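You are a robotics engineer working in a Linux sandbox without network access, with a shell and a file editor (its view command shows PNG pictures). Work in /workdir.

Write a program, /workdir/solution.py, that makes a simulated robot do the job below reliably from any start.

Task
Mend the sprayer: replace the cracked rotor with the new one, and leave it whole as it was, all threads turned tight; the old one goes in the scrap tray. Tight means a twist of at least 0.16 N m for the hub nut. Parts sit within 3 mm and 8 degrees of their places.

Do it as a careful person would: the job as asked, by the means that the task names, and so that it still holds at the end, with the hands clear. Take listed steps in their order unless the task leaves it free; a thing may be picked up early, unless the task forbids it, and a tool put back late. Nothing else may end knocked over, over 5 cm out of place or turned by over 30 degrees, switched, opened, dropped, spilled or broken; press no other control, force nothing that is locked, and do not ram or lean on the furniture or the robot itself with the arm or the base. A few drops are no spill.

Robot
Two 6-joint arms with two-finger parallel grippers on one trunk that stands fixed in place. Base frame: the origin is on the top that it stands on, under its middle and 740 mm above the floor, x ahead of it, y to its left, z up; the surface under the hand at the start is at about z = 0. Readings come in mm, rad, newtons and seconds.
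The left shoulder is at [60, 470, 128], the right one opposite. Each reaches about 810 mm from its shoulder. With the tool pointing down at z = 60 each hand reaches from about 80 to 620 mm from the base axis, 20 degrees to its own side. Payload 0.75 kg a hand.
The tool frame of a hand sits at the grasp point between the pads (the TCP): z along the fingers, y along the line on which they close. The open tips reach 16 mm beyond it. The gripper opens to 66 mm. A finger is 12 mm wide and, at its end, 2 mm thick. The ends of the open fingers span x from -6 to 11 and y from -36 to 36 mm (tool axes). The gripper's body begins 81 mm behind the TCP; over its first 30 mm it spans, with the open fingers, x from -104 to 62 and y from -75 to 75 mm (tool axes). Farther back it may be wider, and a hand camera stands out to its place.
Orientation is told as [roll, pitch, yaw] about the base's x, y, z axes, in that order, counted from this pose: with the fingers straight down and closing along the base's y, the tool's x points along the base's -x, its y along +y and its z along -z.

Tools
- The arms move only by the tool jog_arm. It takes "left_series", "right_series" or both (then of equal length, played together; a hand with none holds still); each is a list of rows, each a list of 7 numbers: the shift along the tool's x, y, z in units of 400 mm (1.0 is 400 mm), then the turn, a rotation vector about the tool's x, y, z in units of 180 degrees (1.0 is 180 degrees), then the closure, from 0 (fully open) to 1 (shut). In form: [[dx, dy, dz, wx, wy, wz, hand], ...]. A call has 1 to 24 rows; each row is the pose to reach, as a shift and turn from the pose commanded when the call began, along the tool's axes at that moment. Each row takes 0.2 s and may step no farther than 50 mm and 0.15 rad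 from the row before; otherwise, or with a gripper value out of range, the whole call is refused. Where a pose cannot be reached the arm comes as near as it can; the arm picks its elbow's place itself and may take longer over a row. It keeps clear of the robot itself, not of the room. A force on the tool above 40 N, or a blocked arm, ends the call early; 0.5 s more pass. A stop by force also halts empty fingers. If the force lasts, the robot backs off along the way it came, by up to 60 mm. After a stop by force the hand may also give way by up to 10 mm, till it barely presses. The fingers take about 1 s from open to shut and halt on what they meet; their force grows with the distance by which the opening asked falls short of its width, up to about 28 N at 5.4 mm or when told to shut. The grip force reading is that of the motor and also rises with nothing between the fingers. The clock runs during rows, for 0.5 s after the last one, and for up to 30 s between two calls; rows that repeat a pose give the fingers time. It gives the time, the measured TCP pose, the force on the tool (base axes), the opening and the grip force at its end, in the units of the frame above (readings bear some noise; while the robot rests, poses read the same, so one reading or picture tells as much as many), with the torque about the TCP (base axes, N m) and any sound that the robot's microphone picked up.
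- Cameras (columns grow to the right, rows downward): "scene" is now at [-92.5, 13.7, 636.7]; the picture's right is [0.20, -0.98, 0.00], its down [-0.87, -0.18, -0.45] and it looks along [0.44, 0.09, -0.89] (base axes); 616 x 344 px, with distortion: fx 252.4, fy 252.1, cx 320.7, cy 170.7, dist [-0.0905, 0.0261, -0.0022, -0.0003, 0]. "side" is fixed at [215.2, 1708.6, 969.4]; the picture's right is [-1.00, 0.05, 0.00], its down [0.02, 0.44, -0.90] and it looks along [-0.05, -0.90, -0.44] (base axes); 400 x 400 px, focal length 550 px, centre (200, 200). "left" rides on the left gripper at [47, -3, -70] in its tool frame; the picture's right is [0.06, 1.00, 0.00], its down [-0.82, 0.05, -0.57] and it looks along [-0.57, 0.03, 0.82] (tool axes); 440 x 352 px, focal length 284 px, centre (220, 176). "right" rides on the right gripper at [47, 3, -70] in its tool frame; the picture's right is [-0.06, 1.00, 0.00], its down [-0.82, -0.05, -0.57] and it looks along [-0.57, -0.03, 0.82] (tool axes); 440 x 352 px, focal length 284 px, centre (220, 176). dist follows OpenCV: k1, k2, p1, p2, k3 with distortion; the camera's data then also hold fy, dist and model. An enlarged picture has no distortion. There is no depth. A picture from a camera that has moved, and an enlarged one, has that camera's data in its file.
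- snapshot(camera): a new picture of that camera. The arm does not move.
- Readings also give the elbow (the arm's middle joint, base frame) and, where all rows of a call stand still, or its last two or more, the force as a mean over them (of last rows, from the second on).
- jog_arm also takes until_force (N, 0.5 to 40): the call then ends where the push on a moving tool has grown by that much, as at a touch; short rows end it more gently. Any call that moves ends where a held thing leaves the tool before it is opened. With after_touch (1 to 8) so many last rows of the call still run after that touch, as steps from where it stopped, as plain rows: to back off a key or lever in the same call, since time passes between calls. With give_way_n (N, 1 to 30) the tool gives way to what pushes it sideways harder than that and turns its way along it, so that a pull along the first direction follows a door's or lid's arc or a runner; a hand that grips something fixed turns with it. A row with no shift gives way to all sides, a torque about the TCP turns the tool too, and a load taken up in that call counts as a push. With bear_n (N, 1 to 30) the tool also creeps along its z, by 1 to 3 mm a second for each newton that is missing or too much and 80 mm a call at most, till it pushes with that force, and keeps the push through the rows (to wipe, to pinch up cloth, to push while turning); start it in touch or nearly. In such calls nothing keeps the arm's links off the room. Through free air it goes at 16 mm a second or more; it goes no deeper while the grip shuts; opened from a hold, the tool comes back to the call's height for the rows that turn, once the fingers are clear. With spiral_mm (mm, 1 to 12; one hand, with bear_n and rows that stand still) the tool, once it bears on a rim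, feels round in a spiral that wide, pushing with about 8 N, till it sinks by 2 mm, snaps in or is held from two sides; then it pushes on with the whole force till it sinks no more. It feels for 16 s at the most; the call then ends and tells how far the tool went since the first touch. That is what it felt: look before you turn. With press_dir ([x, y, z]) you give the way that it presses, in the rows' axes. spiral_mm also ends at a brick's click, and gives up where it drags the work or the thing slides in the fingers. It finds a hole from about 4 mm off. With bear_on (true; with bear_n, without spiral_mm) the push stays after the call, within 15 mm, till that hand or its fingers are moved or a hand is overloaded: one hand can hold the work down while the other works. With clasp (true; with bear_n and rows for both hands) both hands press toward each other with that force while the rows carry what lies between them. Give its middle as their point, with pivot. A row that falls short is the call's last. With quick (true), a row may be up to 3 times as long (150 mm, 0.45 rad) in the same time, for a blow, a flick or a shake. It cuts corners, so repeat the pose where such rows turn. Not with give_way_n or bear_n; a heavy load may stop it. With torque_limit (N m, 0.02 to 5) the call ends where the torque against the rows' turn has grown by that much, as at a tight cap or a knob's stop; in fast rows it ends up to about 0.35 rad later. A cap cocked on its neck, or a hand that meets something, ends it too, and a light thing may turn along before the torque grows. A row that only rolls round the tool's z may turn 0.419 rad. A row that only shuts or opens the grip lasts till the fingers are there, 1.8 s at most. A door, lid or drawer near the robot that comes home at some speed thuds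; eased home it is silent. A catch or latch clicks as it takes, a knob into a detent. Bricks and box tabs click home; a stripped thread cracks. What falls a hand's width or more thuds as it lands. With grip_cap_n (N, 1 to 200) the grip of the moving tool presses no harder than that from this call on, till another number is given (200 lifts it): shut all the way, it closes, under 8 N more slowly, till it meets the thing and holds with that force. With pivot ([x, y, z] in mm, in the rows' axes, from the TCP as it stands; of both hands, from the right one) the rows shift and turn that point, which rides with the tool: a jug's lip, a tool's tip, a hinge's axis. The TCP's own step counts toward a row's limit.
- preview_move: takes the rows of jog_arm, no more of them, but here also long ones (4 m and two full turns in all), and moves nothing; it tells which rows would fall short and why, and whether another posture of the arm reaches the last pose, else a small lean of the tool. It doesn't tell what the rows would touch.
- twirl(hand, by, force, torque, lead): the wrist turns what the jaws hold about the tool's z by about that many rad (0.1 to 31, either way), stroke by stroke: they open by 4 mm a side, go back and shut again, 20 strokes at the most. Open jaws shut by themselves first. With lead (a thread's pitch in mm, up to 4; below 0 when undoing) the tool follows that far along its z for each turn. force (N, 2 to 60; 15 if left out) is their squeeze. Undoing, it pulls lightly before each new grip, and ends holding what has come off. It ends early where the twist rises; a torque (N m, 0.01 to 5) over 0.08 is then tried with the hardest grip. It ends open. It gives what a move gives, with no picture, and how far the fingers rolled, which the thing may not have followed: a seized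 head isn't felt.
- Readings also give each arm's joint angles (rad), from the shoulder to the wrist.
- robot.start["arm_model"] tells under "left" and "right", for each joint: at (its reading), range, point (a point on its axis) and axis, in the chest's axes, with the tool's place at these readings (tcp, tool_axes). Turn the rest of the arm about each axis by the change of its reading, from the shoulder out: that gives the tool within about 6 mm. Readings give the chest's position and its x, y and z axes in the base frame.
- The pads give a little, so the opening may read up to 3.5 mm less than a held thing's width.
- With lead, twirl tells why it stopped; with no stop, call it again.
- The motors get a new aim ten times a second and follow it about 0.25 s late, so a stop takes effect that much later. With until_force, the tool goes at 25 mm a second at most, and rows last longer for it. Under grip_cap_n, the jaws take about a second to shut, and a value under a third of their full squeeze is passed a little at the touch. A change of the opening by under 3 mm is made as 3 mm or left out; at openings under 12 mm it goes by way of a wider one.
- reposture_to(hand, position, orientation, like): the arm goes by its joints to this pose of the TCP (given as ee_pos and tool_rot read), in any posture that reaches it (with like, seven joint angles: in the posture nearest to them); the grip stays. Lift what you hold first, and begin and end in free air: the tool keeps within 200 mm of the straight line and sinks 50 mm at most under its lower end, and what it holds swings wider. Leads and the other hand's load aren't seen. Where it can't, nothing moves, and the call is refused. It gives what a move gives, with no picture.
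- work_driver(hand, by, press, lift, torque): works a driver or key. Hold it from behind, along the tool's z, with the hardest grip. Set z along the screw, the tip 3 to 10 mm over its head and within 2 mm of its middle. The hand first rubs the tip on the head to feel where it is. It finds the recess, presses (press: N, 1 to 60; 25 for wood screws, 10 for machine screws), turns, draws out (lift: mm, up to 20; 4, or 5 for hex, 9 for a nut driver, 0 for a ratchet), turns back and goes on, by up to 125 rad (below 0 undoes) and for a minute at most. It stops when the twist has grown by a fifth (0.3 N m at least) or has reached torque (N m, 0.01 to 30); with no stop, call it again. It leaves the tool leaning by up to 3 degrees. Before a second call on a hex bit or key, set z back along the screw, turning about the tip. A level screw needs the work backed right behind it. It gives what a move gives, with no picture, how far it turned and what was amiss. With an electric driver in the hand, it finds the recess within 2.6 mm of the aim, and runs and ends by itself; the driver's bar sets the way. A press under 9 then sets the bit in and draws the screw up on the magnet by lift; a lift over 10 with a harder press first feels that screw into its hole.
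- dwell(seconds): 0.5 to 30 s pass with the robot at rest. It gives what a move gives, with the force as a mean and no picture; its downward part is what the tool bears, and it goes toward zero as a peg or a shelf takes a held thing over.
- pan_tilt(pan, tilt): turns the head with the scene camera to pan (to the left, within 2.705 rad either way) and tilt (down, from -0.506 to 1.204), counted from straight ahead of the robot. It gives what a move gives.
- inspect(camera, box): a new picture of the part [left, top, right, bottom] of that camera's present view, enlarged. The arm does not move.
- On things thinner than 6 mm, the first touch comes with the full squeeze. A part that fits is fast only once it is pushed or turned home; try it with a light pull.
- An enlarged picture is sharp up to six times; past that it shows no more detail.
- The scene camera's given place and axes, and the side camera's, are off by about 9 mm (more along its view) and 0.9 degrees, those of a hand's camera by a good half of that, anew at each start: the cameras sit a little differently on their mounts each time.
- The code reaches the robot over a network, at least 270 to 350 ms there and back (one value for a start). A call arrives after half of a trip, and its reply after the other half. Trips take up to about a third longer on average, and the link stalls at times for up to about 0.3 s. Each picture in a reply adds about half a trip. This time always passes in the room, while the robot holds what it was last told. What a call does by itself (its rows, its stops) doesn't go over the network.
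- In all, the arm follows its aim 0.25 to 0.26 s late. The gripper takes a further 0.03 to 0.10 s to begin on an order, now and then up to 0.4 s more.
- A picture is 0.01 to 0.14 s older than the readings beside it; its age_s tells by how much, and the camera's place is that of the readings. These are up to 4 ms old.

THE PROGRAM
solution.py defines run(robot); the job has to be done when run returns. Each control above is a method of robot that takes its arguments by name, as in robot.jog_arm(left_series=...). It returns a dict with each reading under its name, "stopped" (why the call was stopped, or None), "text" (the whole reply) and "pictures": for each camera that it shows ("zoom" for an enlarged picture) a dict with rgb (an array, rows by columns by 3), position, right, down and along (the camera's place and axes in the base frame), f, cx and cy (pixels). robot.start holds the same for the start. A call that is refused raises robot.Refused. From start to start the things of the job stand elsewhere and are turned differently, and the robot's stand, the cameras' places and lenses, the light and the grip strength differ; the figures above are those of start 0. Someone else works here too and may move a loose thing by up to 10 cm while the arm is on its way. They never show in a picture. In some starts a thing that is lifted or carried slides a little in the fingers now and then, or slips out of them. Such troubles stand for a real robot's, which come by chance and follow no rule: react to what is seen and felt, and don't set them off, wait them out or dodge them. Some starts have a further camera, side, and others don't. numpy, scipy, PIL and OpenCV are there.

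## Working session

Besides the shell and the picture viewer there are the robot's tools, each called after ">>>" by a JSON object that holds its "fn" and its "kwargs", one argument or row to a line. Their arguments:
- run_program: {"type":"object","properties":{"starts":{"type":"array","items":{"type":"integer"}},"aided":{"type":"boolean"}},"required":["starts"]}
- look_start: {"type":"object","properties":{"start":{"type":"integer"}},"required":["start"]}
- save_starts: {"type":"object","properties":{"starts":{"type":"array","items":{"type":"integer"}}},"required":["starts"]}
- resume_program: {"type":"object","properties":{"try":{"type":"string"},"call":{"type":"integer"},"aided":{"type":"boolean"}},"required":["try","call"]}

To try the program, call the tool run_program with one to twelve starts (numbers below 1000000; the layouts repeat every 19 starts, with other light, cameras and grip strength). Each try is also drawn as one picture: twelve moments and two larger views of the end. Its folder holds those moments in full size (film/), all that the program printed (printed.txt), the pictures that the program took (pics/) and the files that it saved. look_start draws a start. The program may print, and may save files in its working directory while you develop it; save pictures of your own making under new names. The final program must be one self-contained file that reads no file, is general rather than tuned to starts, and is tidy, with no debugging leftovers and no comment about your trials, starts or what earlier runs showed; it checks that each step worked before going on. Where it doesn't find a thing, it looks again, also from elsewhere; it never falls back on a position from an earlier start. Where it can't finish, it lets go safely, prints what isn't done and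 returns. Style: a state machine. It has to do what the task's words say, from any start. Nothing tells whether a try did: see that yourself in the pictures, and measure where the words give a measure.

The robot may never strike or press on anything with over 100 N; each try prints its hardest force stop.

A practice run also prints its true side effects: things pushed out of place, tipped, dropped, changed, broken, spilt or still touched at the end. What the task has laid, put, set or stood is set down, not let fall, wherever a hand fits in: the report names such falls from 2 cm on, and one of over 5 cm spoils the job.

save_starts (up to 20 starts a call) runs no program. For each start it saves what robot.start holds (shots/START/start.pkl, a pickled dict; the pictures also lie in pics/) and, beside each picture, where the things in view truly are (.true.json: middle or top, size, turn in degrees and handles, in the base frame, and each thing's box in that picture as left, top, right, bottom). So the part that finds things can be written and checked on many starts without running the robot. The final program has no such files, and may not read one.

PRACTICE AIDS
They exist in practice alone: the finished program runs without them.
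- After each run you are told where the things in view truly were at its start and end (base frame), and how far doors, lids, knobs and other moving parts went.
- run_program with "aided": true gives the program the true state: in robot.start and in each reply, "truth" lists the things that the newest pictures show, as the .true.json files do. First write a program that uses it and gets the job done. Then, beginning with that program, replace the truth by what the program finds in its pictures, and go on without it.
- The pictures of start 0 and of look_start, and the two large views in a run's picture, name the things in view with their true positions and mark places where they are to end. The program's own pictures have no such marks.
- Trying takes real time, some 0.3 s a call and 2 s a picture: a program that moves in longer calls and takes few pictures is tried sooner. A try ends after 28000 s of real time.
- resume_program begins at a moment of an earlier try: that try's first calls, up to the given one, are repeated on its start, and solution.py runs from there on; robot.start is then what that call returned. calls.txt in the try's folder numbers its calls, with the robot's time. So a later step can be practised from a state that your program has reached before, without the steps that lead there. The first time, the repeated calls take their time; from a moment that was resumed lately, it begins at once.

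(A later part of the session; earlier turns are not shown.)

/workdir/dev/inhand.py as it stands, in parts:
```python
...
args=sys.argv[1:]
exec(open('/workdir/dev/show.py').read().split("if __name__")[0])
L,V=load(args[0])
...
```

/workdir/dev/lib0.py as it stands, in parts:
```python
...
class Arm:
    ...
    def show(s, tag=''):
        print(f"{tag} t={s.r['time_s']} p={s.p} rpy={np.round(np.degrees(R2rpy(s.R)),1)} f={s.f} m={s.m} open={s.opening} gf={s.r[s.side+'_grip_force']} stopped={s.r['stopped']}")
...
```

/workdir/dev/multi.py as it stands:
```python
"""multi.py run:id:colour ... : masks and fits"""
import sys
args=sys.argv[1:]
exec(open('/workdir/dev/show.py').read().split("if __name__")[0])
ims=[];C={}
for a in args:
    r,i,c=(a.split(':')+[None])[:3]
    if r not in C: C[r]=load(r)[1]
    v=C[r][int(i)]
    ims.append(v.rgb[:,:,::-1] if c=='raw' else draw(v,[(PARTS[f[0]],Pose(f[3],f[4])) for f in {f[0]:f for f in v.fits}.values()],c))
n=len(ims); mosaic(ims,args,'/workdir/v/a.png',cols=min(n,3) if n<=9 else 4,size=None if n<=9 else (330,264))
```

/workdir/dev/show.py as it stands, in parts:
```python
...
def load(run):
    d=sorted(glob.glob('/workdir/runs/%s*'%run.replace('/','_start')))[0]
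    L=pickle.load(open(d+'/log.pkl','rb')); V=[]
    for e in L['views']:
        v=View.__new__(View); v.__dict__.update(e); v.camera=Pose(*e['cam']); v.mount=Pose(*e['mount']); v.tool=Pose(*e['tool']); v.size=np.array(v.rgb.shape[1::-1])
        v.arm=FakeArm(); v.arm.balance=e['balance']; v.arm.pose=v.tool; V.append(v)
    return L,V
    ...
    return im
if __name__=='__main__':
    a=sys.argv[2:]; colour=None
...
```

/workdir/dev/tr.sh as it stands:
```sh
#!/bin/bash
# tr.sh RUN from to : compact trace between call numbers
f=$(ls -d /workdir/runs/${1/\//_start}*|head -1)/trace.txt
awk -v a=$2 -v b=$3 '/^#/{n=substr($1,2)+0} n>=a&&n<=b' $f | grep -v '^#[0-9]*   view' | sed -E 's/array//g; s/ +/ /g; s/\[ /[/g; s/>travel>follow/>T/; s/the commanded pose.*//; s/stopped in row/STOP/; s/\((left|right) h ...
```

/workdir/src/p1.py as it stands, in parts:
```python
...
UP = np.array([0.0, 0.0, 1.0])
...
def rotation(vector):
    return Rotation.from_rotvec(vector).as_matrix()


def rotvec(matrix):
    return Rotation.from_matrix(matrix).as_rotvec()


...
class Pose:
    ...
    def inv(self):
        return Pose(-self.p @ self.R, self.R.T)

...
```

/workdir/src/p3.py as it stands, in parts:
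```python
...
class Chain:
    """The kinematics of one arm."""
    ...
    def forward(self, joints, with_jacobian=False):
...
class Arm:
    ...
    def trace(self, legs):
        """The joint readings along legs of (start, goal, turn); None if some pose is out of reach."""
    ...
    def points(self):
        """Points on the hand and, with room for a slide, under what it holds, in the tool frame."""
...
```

```bash
cd /workdir && dev/tr.sh 020/28 0 900 175 | grep "disc v" | sed -n '1,200p' | awk '{printf "%s | ", $0; if (NR%3==0) print ""}' | sed -E 's/disc //g; s/[(),]//g' | head -40; python dev/multi.py 020/28:48:raw 020/28:49:raw 020/28:53:raw 020/28:54:raw 020/28:57:raw 020/28:58:raw
```

```text
 v9 [304.2 8.7 1. ] [1.9 -0.6 94.5] |  v10 [7.2 -14.3 -0.6] [0.3 -0.6 -0.2] |  v11 [-0.2 0.4 -0.5] [-0.2 0.1 -0.1] | 
 v13 [55.6 -191.8 3.3] [-2.7 -2.7 89.5] |  v14 [-0.  2.5 -1.2] [-0.1 0.1 -0. ] |  v15 [3.1 -6.2 10.4] [-1.3 -1.  0.1] | 
 v16 [-2.4 4.4 -7. ] [0.1 0.4 0.1] |  v17 [-1.3 2.7 -4.2] [0.2 0.3 0.1] |  v18 [1.8 -2.5 0.3] [-0.3 2.  0. ] | 
 v19 [0.6 -1.2 0.5] [0.  -0.  0.1] |  v20 [0.2 -0.4 -0. ] [0. 0. 0.] |  v21 [0.1 0.3 -0.2] [0. -0. -0.] | 
 v22 [-0.3 0.  -0.1] [-0. 0. -0.] |  v23 [0.1 -0.  0.1] [0. 0. 0.] |  v24 [0.  -0.1 -0.1] [-0. 0. -0.] | 
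 v25 [-2.3 1.3 -0.5] [-0.  -0.  -0.2] |  v26 [0.  -0.  0.2] [0.  -0.  0.1] |  v29 [-0.8 1.6 -0.2] [0.3 -2.  0. ] | 
 v30 [0.3 -0.6 0.5] [-0.  0.  -0.1] |  v31 [1.3 -0.9 0. ] [-0.  -0.  0.1] |  v32 [-2.1 1.9 -0.4] [0.  0.  -0.1] | 
 v36 [0.2 0.2 -0.4] [-0.1 -0.  -0.1] |  v37 [-0.1 -0.1 0. ] [0.  -0.  -0.1] |  v38 [0.2 0.2 -0.3] [0. 0. -0.] | 
 v39 [4.  0.4 -4.1] [2.1 1.3 58.3] |  v48 [2.4 -2.2 16.2] [-3.2 -2.1 0.3] |  v49 None | 
 v50 None |  v51 None |  v52 None | 
 v53 [-0.6 0.4 -3.2] [1.  0.4 -0.3] |  v54 None |  v55 None | 
 v56 None |  v57 None |  v58 None | 
 v59 None |  v60 None |  v61 None | 
 v62 None |  v63 None |  v64 [-4.5 3.9 -12.7] [1.9 3.5 0.4] | 
 v65 [-0.2 -0.9 -1.9] [0.6 0.7 -0. ] |  v66 None |  v67 [-0.8 1.  1.7] [-0.5 -0.5 0.1] | 
 v68 [1.3 -1.  0.3] [0.1 -0.2 -0.1] |  v69 None |  v70 None | 
 v71 None |  v72 None |  v73 [4.6 -2.  0.3] [-0.3 -1.6 -0.5] | 
 v74 None |  v75 [-1.2 0.8 0.9] [0.1 -0.1 -0. ] |  v76 [0.4 -0.3 -0.4] [-0.  0.2 -0. ] | 
 v77 [0.5 -0.5 -0.1] [-0.1 0.  0. ] |  v78 [-0.9 1.8 -0.3] [-0.3 0.1 -0.2] |  v79 None | 
 v80 [0.5 -1.2 0.6] [0.5 -0.1 0.2] |  v81 [0.7 -1.  -0.5] [-0.2 -0.  0. ] |  v82 None | 
 v83 None |  v84 None |  v85 [-1.  0.7 -0. ] [-0.  -0.1 0. ] | 
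 v86 [0.6 -0.4 0.1] [0.  0.2 -0. ] |  v87 [-1.2 1.5 -0.3] [-0.2 -0.2 0. ] |  v88 [0.2 -1.  0.6] [0.3 0.1 -0. ] | 
 v89 [0.6 -0.2 -0.1] [-0.1 0.1 0. ] |  v90 [0.8 -0.9 -0.8] [-0.2 -0.2 0. ] |  v91 [-1.5 1.4 0.7] [0.3 0.1 -0. ] | 
 v92 [0.7 -0.  0.3] [-0.1 0.1 -0.1] |  v93 [0.4 -0.9 -0.4] [-0.1 -0.1 0.1] |  v94 [0.5 -0.7 -0.5] [-0.1 -0.1 0. ] | 
 v95 [-3.3 1.9 0.3] [0.7 -0.3 0.1] |  v96 None |  v97 [-4.  16.2 3.6] [2.7 -2.  -116.5] | 
 v98 [2.5 -1.5 0.1] [-0.5 0.4 -0.2] |  v99 [0.6 -1.  -0.6] [-0.  -0.2 0.1] |  v100 [-2.1 1.8 0.4] [0.2 -0.2 -0. ] | 
 v105 [-0.5 -0.3 7.4] [-1.1 -1.  0. ] |  v106 None |  v107 None | 
 v108 None |  v109 None |  v110 None | 
 v111 None |  v112 None |  v113 None | 
 v114 None |  v115 None |  v116 None | 
 v117 [0.8 -0.4 -6.6] [1.2 0.9 -0.2] |  v118 [-2.1 2.5 -1.4] [0.1 0.2 0.2] |  v119 [0.1 -0.5 -0.1] [-0. -0. 0.] | 
 v120 [0.8 -0.6 0. ] [-0.  0.  0.1] |  v121 [-1.9 2.3 -0.8] [-0.  0.  -0.1] |  v122 [-0.7 0.6 -0. ] [-0. -0. 0.] | 
 v123 [1.  -1.  0.1] [0. -0. 0.] |  v124 [1.6 -1.8 1.1] [-0. 0. 0.] |  v125 [0.6 -0.9 -0.1] [-0.  -0.  0.1] | 
 v126 [-1.9 2.4 -0.5] [0.  0.  -0.1] |  v131 [1.4 -2.5 5.2] [-1.1 1.3 -0.1] |  v132 [1.1 0.2 -4.6] [0.8 0.7 0.2] | 
 v133 [-0.1 0.1 -0.2] [0. 0. 0.] |  v134 [0.7 -0.4 0.4] [0. -0. 0.] |  v135 [0.2 0.5 -0. ] [-0.8 -0.7 -0. ] | 
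 v136 [-0.2 0.6 -0.6] [-0.1 0.1 0. ] |  v137 [0.2 -0.3 0.3] [0.  -0.1 -0. ] |  v138 [0.2 0.1 -0.3] [-0. -0. 0.] | 
 v139 [-0.1 0.1 0.3] [-0. 0. 0.] |  v140 [0.  -0.2 -0.1] [0. 0. -0.] |  v141 [0.1 0.1 0. ] [-0. -0. -0.] | 
 v142 [-1.5 -0.4 -0. ] [1.9 -0.  0. ] |  v143 [-1.5 3.  0.1] [-0.8 -1.2 -0.1] | 
```

View /workdir/v/a.png

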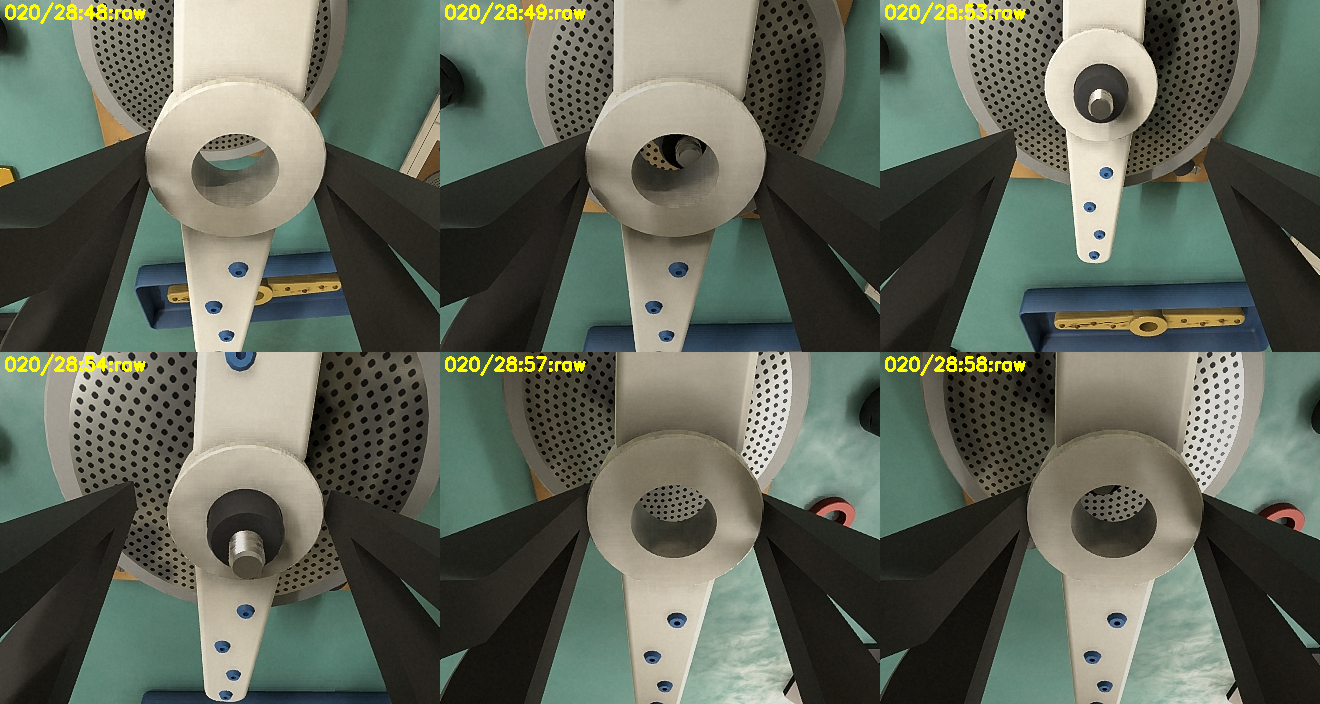

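```bash
cd /workdir && cat > dev/resid.py <<'EOF'
"""resid.py RUN side : disc-measured tool pose against the bare reading"""
import sys,re
args=sys.argv[1:]
exec(open('/workdir/dev/show.py').read().split("if __name__")[0])
L,V=load(args[0]); side=args[1]; ch=Chain(L['start'],side); disc=Pose(*L['disc'])
d=sorted(glob.glob('/workdir/runs/%s*'%args[0].replace('/','_start')))[0]
ok={int(m) for m in re.findall(r'disc v(\d+) \(array',open(d+'/trace.txt').read())}
ref=None
for v in V:
    if v.side!=side or v.id not in ok or v.K[0,0]>300: continue
    m=[m for m in L['moves'] if m['side']==side and m['n']<v.call][-1]
    fk=ch.forward(m['q1']); true=v.camera@v.mount.inv()
    b=np.arctan2(*(fk.p-ch.points[1])[1::-1]); Rb=rotation(UP*b)
    print(v.id,v.where.split('>')[0][:8].ljust(8),'z%4.0f'%fk.p[2],'q',m['q1'].round(2),'d(rad,tan,z)',((true.p-fk.p)@Rb).round(1),'rot',np.degrees(rotvec(true.R@fk.R.T)@Rb).round(1),'f',(m['f']@Rb).round(0),m['part'] and m['part'][:4])
EOF
python dev/resid.py 020/28 left | cut -c1-170
```

```text
14 survey   z 212 q [ 0.77  0.44  1.   -0.02  1.75 -0.8 ] d(rad,tan,z) [ 5.2 -1.5  2.9] rot [-1.2 -3.8  0.7] f [-6.  0. -1.] None
15 survey   z 177 q [ 0.89  0.92  0.27 -0.03  2.01  0.3 ] d(rad,tan,z) [11.2  0.7  6.4] rot [-1.  -3.7  0.6] f [-4. -0. -0.] None
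16 survey   z 162 q [ 0.89  0.83  0.49 -0.03  1.9  -0.69] d(rad,tan,z) [ 9.2 -0.9  5. ] rot [-1.  -3.6  0.6] f [11. -2.  2.] None
17 unscrew_ z 162 q [ 0.89  0.83  0.49 -0.03  1.9  -0.69] d(rad,tan,z) [ 6.3 -0.2  0.8] rot [-1.1 -3.3  0.6] f [11. -2.  2.] None
18 unscrew_ z 136 q [ 0.88  0.82  0.6  -0.01  1.81  2.58] d(rad,tan,z) [8.2 0.4 1.5] rot [-2.8 -2.3  1.1] f [ 3. -0.  2.] None
19 unscrew_ z 136 q [ 0.9   0.75  0.73 -0.04  1.71  2.62] d(rad,tan,z) [ 8.5 -0.1  1.8] rot [-2.9 -2.3  1. ] f [-8. -0. -2.] None
20 unscrew_ z 137 q [ 0.9   0.74  0.75 -0.05  1.7   2.6 ] d(rad,tan,z) [ 8.4 -0.9  1.6] rot [-3.  -2.2  1. ] f [-7. -1. -2.] None
21 unscrew_ z 136 q [ 0.9   0.74  0.75 -0.05  1.7   2.61] d(rad,tan,z) [ 8.1 -0.7  1.7] rot [-2.9 -2.3  0.9] f [-7.  1. -2.] None
22 unscrew_ z 140 q [ 0.9   0.74  0.72 -0.05  1.72  2.6 ] d(rad,tan,z) [ 8.3 -0.6  0.3] rot [-2.9 -2.1  1. ] f [-7. -0. -3.] None
23 unscrew_ z 140 q [ 0.9   0.74  0.73 -0.05  1.71  2.61] d(rad,tan,z) [ 8.5 -0.5  1. ] rot [-3.  -2.1  0.9] f [-6. -0. -2.] None
24 unscrew_ z 142 q [ 0.9   0.73  0.74 -0.04  1.7   2.59] d(rad,tan,z) [ 8.4 -0.1  0.8] rot [-2.9 -2.1  1. ] f [-7. -0. -2.] None
25 unscrew_ z 174 q [ 0.9   0.74  0.61 -0.05  1.81  2.6 ] d(rad,tan,z) [ 8.2 -0.1  0.9] rot [-2.9 -2.2  0.7] f [-8.  0. -3.] hub 
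26 park_nut z 174 q [ 0.9   0.74  0.61 -0.05  1.81  2.6 ] d(rad,tan,z) [ 8.2 -0.1  1.1] rot [-2.9 -2.2  0.8] f [-8.  0. -3.] hub 
29 park_rin z 170 q [ 0.9   0.78  0.56 -0.04  1.82 -0.7 ] d(rad,tan,z) [ 7.  -0.1  1.3] rot [-1.1 -3.5  0.8] f [-8.  0. -2.] None
30 park_rin z 140 q [ 0.89  0.81  0.61 -0.02  1.79 -0.7 ] d(rad,tan,z) [6.6 0.2 1.5] rot [-1.2 -3.3  0.9] f [ 4. -1.  1.] None
31 park_rin z 116 q [ 0.89  0.78  0.74 -0.02  1.68 -0.7 ] d(rad,tan,z) [7.2 0.5 1.3] rot [-1.2 -3.5  1.1] f [10. -0.  1.] None
32 park_rin z 163 q [ 0.89  0.8   0.54 -0.02  1.84 -0.7 ] d(rad,tan,z) [ 6.6 -0.   0.9] rot [-1.2 -3.4  0.7] f [-9.  0. -2.] thru
48 fit_new_ z 172 q [ 0.9   0.89  0.35 -0.06  1.98 -0.7 ] d(rad,tan,z) [11.6  0.6 18.2] rot [-1.6 -7.2  0.7] f [ 0. -1. -0.] new 
53 fit_new_ z 144 q [ 0.89  0.92  0.38 -0.02  1.96 -0.71] d(rad,tan,z) [12.2  0.8 13.9] rot [-1.3 -6.1  0.8] f [-7.  0. -1.] None
64 fit_new_ z 103 q [ 0.9   0.96  0.46 -0.1   1.95  2.18] d(rad,tan,z) [ 7.4 -0.8 -0.8] rot [-2.6 -2.5  1. ] f [7. 0. 4.] new 
65 fit_new_ z 141 q [ 0.91  1.    0.24 -0.13  2.09  2.17] d(rad,tan,z) [10.4  0.3 -0.9] rot [-2.6 -1.5  0.6] f [-2.  1.  0.] new 
67 fit_new_ z 134 q [ 0.91  0.87  0.52 -0.13  1.91  2.19] d(rad,tan,z) [6.7 0.2 0.1] rot [-2.7 -2.3  0.9] f [-8. -0. -3.] new 
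68 fit_new_ z 114 q [ 0.9   0.89  0.56 -0.13  1.86  2.2 ] d(rad,tan,z) [ 7.3 -1.1 -0. ] rot [-2.6 -2.4  0.8] f [-8.  2.  1.] new 
73 fit_new_ z  98 q [ 0.88  0.66  1.02  0.03  1.39 -0.97] d(rad,tan,z) [7.6 1.4 2.2] rot [-1.7 -3.5  1.4] f [-18.  -3.   6.] new 
75 fit_new_ z 148 q [ 0.87  0.64  0.88  0.05  1.56 -0.96] d(rad,tan,z) [7.5 1.4 2.9] rot [-1.5 -3.4  1.3] f [9. 1. 1.] new 
76 fit_new_ z 128 q [ 0.87  0.65  0.93  0.05  1.5  -0.97] d(rad,tan,z) [7.7 1.5 3.1] rot [-1.7 -3.4  1.3] f [-6.  0. -2.] new 
77 fit_new_ z 112 q [ 0.87  0.65  0.99  0.05  1.44 -0.97] d(rad,tan,z) [7.5 0.9 2.1] rot [-1.8 -3.4  1.4] f [-3. -2.  2.] new 
78 fit_new_ z 145 q [ 0.87  0.68  0.83  0.05  1.6  -0.96] d(rad,tan,z) [7.1 1.2 2.2] rot [-2.  -3.6  1. ] f [-8. -1. -3.] new 
80 fit_new_ z 133 q [ 0.87  0.65  0.92  0.04  1.52 -0.96] d(rad,tan,z) [8.  1.4 3.7] rot [-1.6 -3.5  1.3] f [-8.  0. -2.] new 
81 fit_new_ z  97 q [ 0.87  0.66  1.03  0.06  1.39 -0.98] d(rad,tan,z) [7.8 0.9 2.8] rot [-1.6 -3.5  1.4] f [ 9. -1.  6.] new 
85 fit_new_ z 130 q [ 0.87  0.64  0.94  0.05  1.5  -0.97] d(rad,tan,z) [7.3 1.  2.1] rot [-1.6 -3.4  1.4] f [-7.  1. -2.] new 
86 fit_new_ z  97 q [ 0.87  0.67  1.    0.06  1.41 -0.98] d(rad,tan,z) [7.8 0.5 3.2] rot [-1.7 -3.4  1.5] f [19. -5.  4.] new 
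87 fit_new_ z 135 q [ 0.84  0.7   0.83  0.04  1.63 -0.94] d(rad,tan,z) [7.5 1.2 1.2] rot [-1.7 -3.6  1.2] f [-5. -0. -3.] new 
88 fit_new_ z 149 q [ 0.87  0.66  0.85  0.05  1.58 -0.96] d(rad,tan,z) [7.9 0.9 2.8] rot [-1.5 -3.3  1.2] f [10.  0. -0.] new 
89 fit_new_ z 131 q [ 0.87  0.64  0.94  0.05  1.5  -0.97] d(rad,tan,z) [7.5 1.1 2.9] rot [-1.6 -3.3  1.4] f [8. 0. 1.] new 
90 fit_new_ z  97 q [ 0.87  0.65  1.03  0.05  1.39 -0.97] d(rad,tan,z) [8.5 0.9 2.1] rot [-1.7 -3.7  1.5] f [ 4. -1.  4.] new 
91 fit_new_ z 146 q [ 0.87  0.68  0.83  0.05  1.61 -0.96] d(rad,tan,z) [7.6 1.1 2.5] rot [-1.6 -3.2  1.3] f [-7.  0. -3.] new 
92 fit_new_ z 147 q [ 0.87  0.65  0.86  0.05  1.57 -0.96] d(rad,tan,z) [7.7 2.4 2.6] rot [-1.6 -3.3  1.3] f [ 8. -0.  0.] new 
93 fit_new_ z 131 q [ 0.87  0.64  0.94  0.05  1.5  -0.97] d(rad,tan,z) [7.8 1.4 2.7] rot [-1.7 -3.4  1.3] f [-6. -1. -1.] new 
94 fit_new_ z  97 q [ 0.87  0.65  1.03  0.05  1.38 -0.98] d(rad,tan,z) [7.8 0.6 2.9] rot [-1.7 -3.6  1.5] f [11. -3.  3.] new 
95 fit_new_ z 168 q [ 0.86  0.71  0.68  0.05  1.73 -0.95] d(rad,tan,z) [ 7.3 -0.3  2.6] rot [-1.1 -3.3  1.2] f [-9.  0. -4.] new 
97 fit_new_ z 148 q [ 0.87  0.65  0.87  0.06  1.55 -0.97] d(rad,tan,z) [ 5.8 -0.2  2.4] rot [-1.  -3.1  1.4] f [ 2. -0. -0.] new 
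98 fit_new_ z 128 q [ 0.87  0.66  0.92  0.06  1.51 -0.98] d(rad,tan,z) [7.7 1.6 3. ] rot [-1.6 -3.4  1.4] f [-1. -0.  0.] new 
99 fit_new_ z  94 q [ 0.87  0.66  1.03  0.05  1.39 -0.98] d(rad,tan,z) [7.9 0.5 2.4] rot [-1.5 -3.5  1.6] f [ 4. -1.  3.] new 
100 fit_new_ z 152 q [ 0.87  0.68  0.79  0.05  1.63 -0.96] d(rad,tan,z) [7.4 0.9 1.9] rot [-1.2 -3.4  1.3] f [-9. -0. -2.] None
105 fit_ring z 174 q [ 0.89  0.84  0.44 -0.02  1.93 -0.7 ] d(rad,tan,z) [10.1  0.2 10. ] rot [-1.1 -5.   0.7] f [-7.  0. -2.] thru
117 fit_ring z 158 q [ 0.81  0.61  0.91  0.18  1.51 -0.79] d(rad,tan,z) [7.7 1.1 4.3] rot [-1.  -3.4  1.8] f [9. 1. 1.] None
118 fit_ring z 167 q [ 0.89  0.75  0.62 -0.01  1.8  -0.7 ] d(rad,tan,z) [6.7 0.4 1.2] rot [-1.2 -3.4  0.9] f [-9.  0. -3.] None
119 fit_ring z 139 q [ 0.89  0.8   0.63 -0.02  1.78 -0.7 ] d(rad,tan,z) [7.  0.5 1.6] rot [-1.1 -3.4  0.9] f [ 2. -0.  2.] None
120 fit_ring z 118 q [ 0.89  0.78  0.73 -0.02  1.69 -0.7 ] d(rad,tan,z) [6.6 0.1 0.9] rot [-1.2 -3.3  1. ] f [-2.  0. -2.] None
121 fit_ring z 165 q [ 0.89  0.83  0.48 -0.02  1.88 -0.7 ] d(rad,tan,z) [ 6.1 -0.1  0.9] rot [-1.2 -3.4  0.7] f [-9.  0. -3.] thru
122 fit_ring z 183 q [ 0.89  0.82  0.44 -0.02  1.92 -0.71] d(rad,tan,z) [ 6.  -0.3  0.8] rot [-1.2 -3.4  0.7] f [-7. -0. -1.] thru
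123 fit_ring z 149 q [ 0.89  0.83  0.53 -0.02  1.84 -0.7 ] d(rad,tan,z) [6.1 0.6 0.3] rot [-1.1 -3.3  0.9] f [-9.  1. -2.] thru
124 fit_ring z 130 q [ 0.89  0.78  0.68 -0.01  1.72 -0.7 ] d(rad,tan,z) [7.2 0.4 0.8] rot [-1.2 -3.3  1.1] f [11. -0.  1.] thru
125 fit_ring z 115 q [ 0.89  0.76  0.78 -0.01  1.64 -0.7 ] d(rad,tan,z) [ 7.1 -0.   1.2] rot [-1.2 -3.4  1.1] f [-1. -0.  8.] thru
126 fit_ring z 154 q [ 0.89  0.81  0.56 -0.01  1.82 -0.7 ] d(rad,tan,z) [ 6.3 -0.3  1.5] rot [-1.1 -3.5  0.8] f [-8.  0. -3.] None
131 start_nu z 177 q [ 0.88  0.84  0.42 -0.    1.92  2.61] d(rad,tan,z) [10.7 -0.7  7.1] rot [-2.8 -3.4  0.7] f [-6.  1. -2.] hub 
132 start_nu z 141 q [ 0.89  0.76  0.7  -0.04  1.75  2.61] d(rad,tan,z) [8.5 0.5 0.7] rot [-2.8 -2.2  1. ] f [11.  0.  2.] hub 
133 start_nu z 144 q [ 0.9   0.75  0.7  -0.05  1.73  2.61] d(rad,tan,z) [ 8.5 -0.6  0.9] rot [-2.9 -2.1  0.8] f [10. -0.  1.] hub 
134 start_nu z 138 q [ 0.9   0.74  0.75 -0.05  1.69  2.61] d(rad,tan,z) [ 8.3 -0.3  1.8] rot [-3.  -2.2  1. ] f [9. 1. 3.] hub 
135 tighten_ z 140 q [ 0.9   0.72  0.77 -0.05  1.68 -2.59] d(rad,tan,z) [8.2 0.3 1.6] rot [-2.9 -3.3  1. ] f [-5. -0. -2.] None
136 tighten_ z 136 q [ 0.9   0.76  0.7  -0.04  1.74 -2.62] d(rad,tan,z) [ 8.2 -0.1  1. ] rot [-2.8 -3.3  0.9] f [-8.  0. -2.] None
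137 tighten_ z 135 q [ 0.9   0.74  0.74 -0.05  1.7  -2.61] d(rad,tan,z) [8.  0.9 0.9] rot [-2.8 -3.2  1. ] f [ 5. -0.  2.] None
138 tighten_ z 134 q [ 0.9   0.76  0.72 -0.05  1.72 -2.61] d(rad,tan,z) [8.4 0.7 0.2] rot [-2.9 -3.3  0.9] f [ 2. -0.  2.] None
139 tighten_ z 133 q [ 0.9   0.75  0.73 -0.05  1.71 -2.6 ] d(rad,tan,z) [ 7.7 -0.1  0.3] rot [-2.9 -3.3  1. ] f [-1.  0.  0.] None
140 tighten_ z 130 q [ 0.9   0.76  0.73 -0.05  1.71 -2.62] d(rad,tan,z) [8.4 0.8 1.5] rot [-2.9 -3.5  1. ] f [-1. -1.  0.] None
141 tighten_ z 130 q [ 0.9   0.76  0.74 -0.05  1.7  -2.6 ] d(rad,tan,z) [7.9 0.6 1.4] rot [-2.9 -3.4  1. ] f [ 3. -0.  1.] None
142 tighten_ z 130 q [ 0.9   0.75  0.75 -0.05  1.69  1.08] d(rad,tan,z) [ 7.5 -1.1  0.4] rot [-1.6 -1.9  0.9] f [ 6. -0.  1.] None
143 check    z 167 q [ 0.89  0.78  0.57 -0.03  1.85 -0.7 ] d(rad,tan,z) [7.4 0.6 1.3] rot [-1.2 -3.4  0.8] f [11. -0.  2.] None
```

```bash
cd /workdir && wc -l src/*.py && cat src/p1.py
```

```text
   60 src/dbg.py
  196 src/p1.py
  333 src/p2.py
  323 src/p3.py
  660 src/p4.py
 1572 total
"""Mend the sprayer: take off nut, ring and cracked rotor, fit the new rotor, ring and nut.

Lengths are in mm, angles in rad. All seeing is done with the hand cameras. The dotted filter disc
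of the sprayer serves as a calibration target, so every pose is held in a work frame in which that
disc lies level at the place where it was first seen.
"""
import itertools
from collections import Counter, namedtuple

import cv2
import numpy as np
from scipy.ndimage import distance_transform_edt, map_coordinates, maximum_filter
from scipy.optimize import least_squares
from scipy.spatial import cKDTree
from scipy.spatial.transform import Rotation

# ---------------------------------------------------------------- geometry

UP = np.array([0.0, 0.0, 1.0])
FLIP = np.diag([-1.0, 1.0, -1.0])
TURN = 2 * np.pi


def rotation(vector):
    return Rotation.from_rotvec(vector).as_matrix()


def rotvec(matrix):
    return Rotation.from_matrix(matrix).as_rotvec()


def frame(*axes):
    """The rotation matrix that has these three axes."""
    return Rotation.from_matrix(np.array(axes).T).as_matrix()


def wrap(angle, period=TURN):
    return (angle + period / 2) % period - period / 2


def span(vector):
    """The horizontal length of a vector."""
    return np.hypot(vector[0], vector[1])


class Pose:
    def __init__(self, p=(0, 0, 0), R=np.eye(3)):
        self.p, self.R = np.array(p, float), R

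    def __matmul__(self, other):
        return Pose(self.apply(other.p), self.R @ other.R)

    def inv(self):
        return Pose(-self.p @ self.R, self.R.T)

    def apply(self, points):
        return np.asarray(points) @ self.R.T + self.p

    def shifted(self, shift):
        return Pose(self.p + shift, self.R)

    def at_height(self, z):
        return Pose((self.p[0], self.p[1], z), self.R)

    def turned(self, vector, pivot=None):
        pivot = self.p if pivot is None else pivot
        turn = rotation(vector)
        return Pose(pivot + turn @ (self.p - pivot), turn @ self.R)

    @property
    def heading(self):
        return np.arctan2(-self.R[0, 1], self.R[1, 1])

    @property
    def lean(self):
        return np.arccos(np.clip(self.R[2, 2], -1, 1))


def upright(p, heading):
    return Pose(p, rotation(UP * heading))


def downward(p, heading, tilt=0.0):
    """A tool pose with the fingers down; the camera looks toward the heading."""
    return Pose(p, rotation(UP * heading) @ FLIP @ rotation((0, tilt, 0)))


def line(start, goal, turn, step=25.0, step_turn=0.12):
    """Positions and rotations from start to goal, turning by so much about the vertical."""
    rest = rotvec(rotation(-UP * turn) @ goal.R @ start.R.T)
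    count = max(np.linalg.norm(goal.p - start.p) / step, (abs(turn) + np.linalg.norm(rest)) / step_turn, 1)
    share = np.linspace(0, 1, int(np.ceil(count)) + 1)[1:, None]
    return start.p + share * (goal.p - start.p), rotation(share * UP * turn) @ rotation(share * rest) @ start.R


# ---------------------------------------------------------------- the things of the job

DISC_Z, DOT_PITCH, DOT_RINGS = 60.5, 4.8, range(4, 16)
SHOULDER_Z, STUD_TOP, THREAD_START, THREAD_PITCH = 109.0, 122.0, 118.6, 1.5
TRAY_FLOOR = 4.0

# A shape is a stack of level sections; each gives the signed distance from its edge.
ROTOR_LEVELS = np.array([0, 1.8, 4.5, 7, 10, 13, 15.4, 18.5, 22])
RING_LEVELS = np.linspace(0, 11, 5)
NUT_LEVELS = np.array([0, 4.5, 9, 13.5, 13.9, 16.8, 19.7, 22.6, 25.5, 28])
TRAY_LEVELS = np.linspace(0, 35, 4)
SPINDLE_LEVELS = np.array([97, 103, 109, 113, 118, 122])
BORE = 12.65


def rounded_corner(a, b, radius):
    a, b = a + radius, b + radius
    return np.hypot(np.maximum(a, 0), np.maximum(b, 0)) + np.minimum(np.maximum(a, b), 0) - radius


def rotor_sections(x, y):
    r = np.hypot(x, y)
    blade = rounded_corner(abs(x) - 130.5, abs(y) - (19.0 - 0.056 * abs(x)), 9.0)
    blade = np.where((ROTOR_LEVELS > 1) & (ROTOR_LEVELS < 16), blade, np.inf)
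    return np.maximum(np.minimum(blade, r - 26.1), BORE - r)


def ring_sections(x, y):
    r = np.hypot(x, y)
    return np.maximum(r - 21.0, BORE - r)


def nut_sections(x, y):
    radius = np.select([NUT_LEVELS < 13.7, NUT_LEVELS < 27], [18.83, 18.19], 15.5)
    lobes = np.select([NUT_LEVELS < 13.7, NUT_LEVELS < 27], [0.0, 1.35], 1.07)
    return np.hypot(x, y) - radius - lobes * np.cos(6 * np.arctan2(y, x))


def spindle_sections(x, y):
    return np.hypot(x, y) - np.where(SPINDLE_LEVELS <= SHOULDER_Z, 12.0, 4.0)


def tray_sections(x, y):
    return rounded_corner(abs(x) - 165.0, abs(y) - 60.0, 6.0)


# half: half length and width; period: the turn after which it looks the same (0: round);
# pad: its axis along the tool's x and the height of the pads on it; width: the opening that holds it;
# seat: the height of its underside in the sprayer.
Part = namedtuple('Part', 'name colour levels sections half period pad width seat')
NUT = Part('hub nut', 'dark', tuple(NUT_LEVELS), nut_sections, (20, 20), TURN / 6, (0.0, 16.0), 37.5, 109.0)
RING = Part('thrust ring', 'red', tuple(RING_LEVELS), ring_sections, (21, 21), 0.0, (3.0, 12.5), 41.0, 97.0)
OLD = Part('cracked rotor', 'yellow', tuple(ROTOR_LEVELS), rotor_sections, (131, 26), np.pi, (3.0, 13.0), 51.0, 75.0)
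NEW = OLD._replace(name='new rotor', colour='white')
TRAY = Part('scrap tray', 'blue', tuple(TRAY_LEVELS), tray_sections, (165, 60), np.pi, None, None, None)
SPINDLE = Part('spindle', 'dark', tuple(SPINDLE_LEVELS), spindle_sections, (12, 12), 0.0, None, None, 0.0)


def is_long(part):
    return part.period == np.pi


def spine(part):
    """Points along the middle of a part's underside."""
    return np.linspace(-1, 1, 9)[:, None] * (part.half[0] - part.half[1], 0, 0)


# ---------------------------------------------------------------- the hand

CAMERA = np.array([47.0, 0.0, -70.0])
FINGER_X, PAD_Z = 3.7, 8.0


def finger_edges(opening, length=None):
    """Three edges of each finger that the camera sees against the background, with the finger's side."""
    edges = []
    for side in (-1, 1):
        near = np.array([FINGER_X + 5.08, side * opening / 2, 16.0])
        far, outer = near - (10.16, 0, 0), near + (0, side * 1.38, 0)
        edges += [(near, far, side),
                  (far, far + np.array([-0.343, side * 0.094, -1]) * (length or 40) * (1.5 if length else 1), side),
                  (outer + np.array([0.2, side * 0.454, -1]) * (length or 25), outer, side)]
    return edges


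def hand_points():
    """Points on the underside of fingers, camera, body and wrist, in the tool frame."""
    boxes = [(-3, 8, 35, 16), (-12, 13, 47, -10), (-21, 18, 58, -35), (-29, 23, 70, -60),
             (25, 75, 25, -48), (-104, 62, 75, -81), (-104, 85, 80, -130), (-60, 60, 60, -200)]
    return np.array([(x, y, z) for x0, x1, half, z in boxes
                     for x in np.linspace(x0, x1, 2 + (x1 - x0) // 35)
                     for y in np.linspace(-half, half, 3 + half // 30)])


HAND_POINTS = hand_points()


class Trouble(Exception):
    """A step did not work; it may be tried again."""
```

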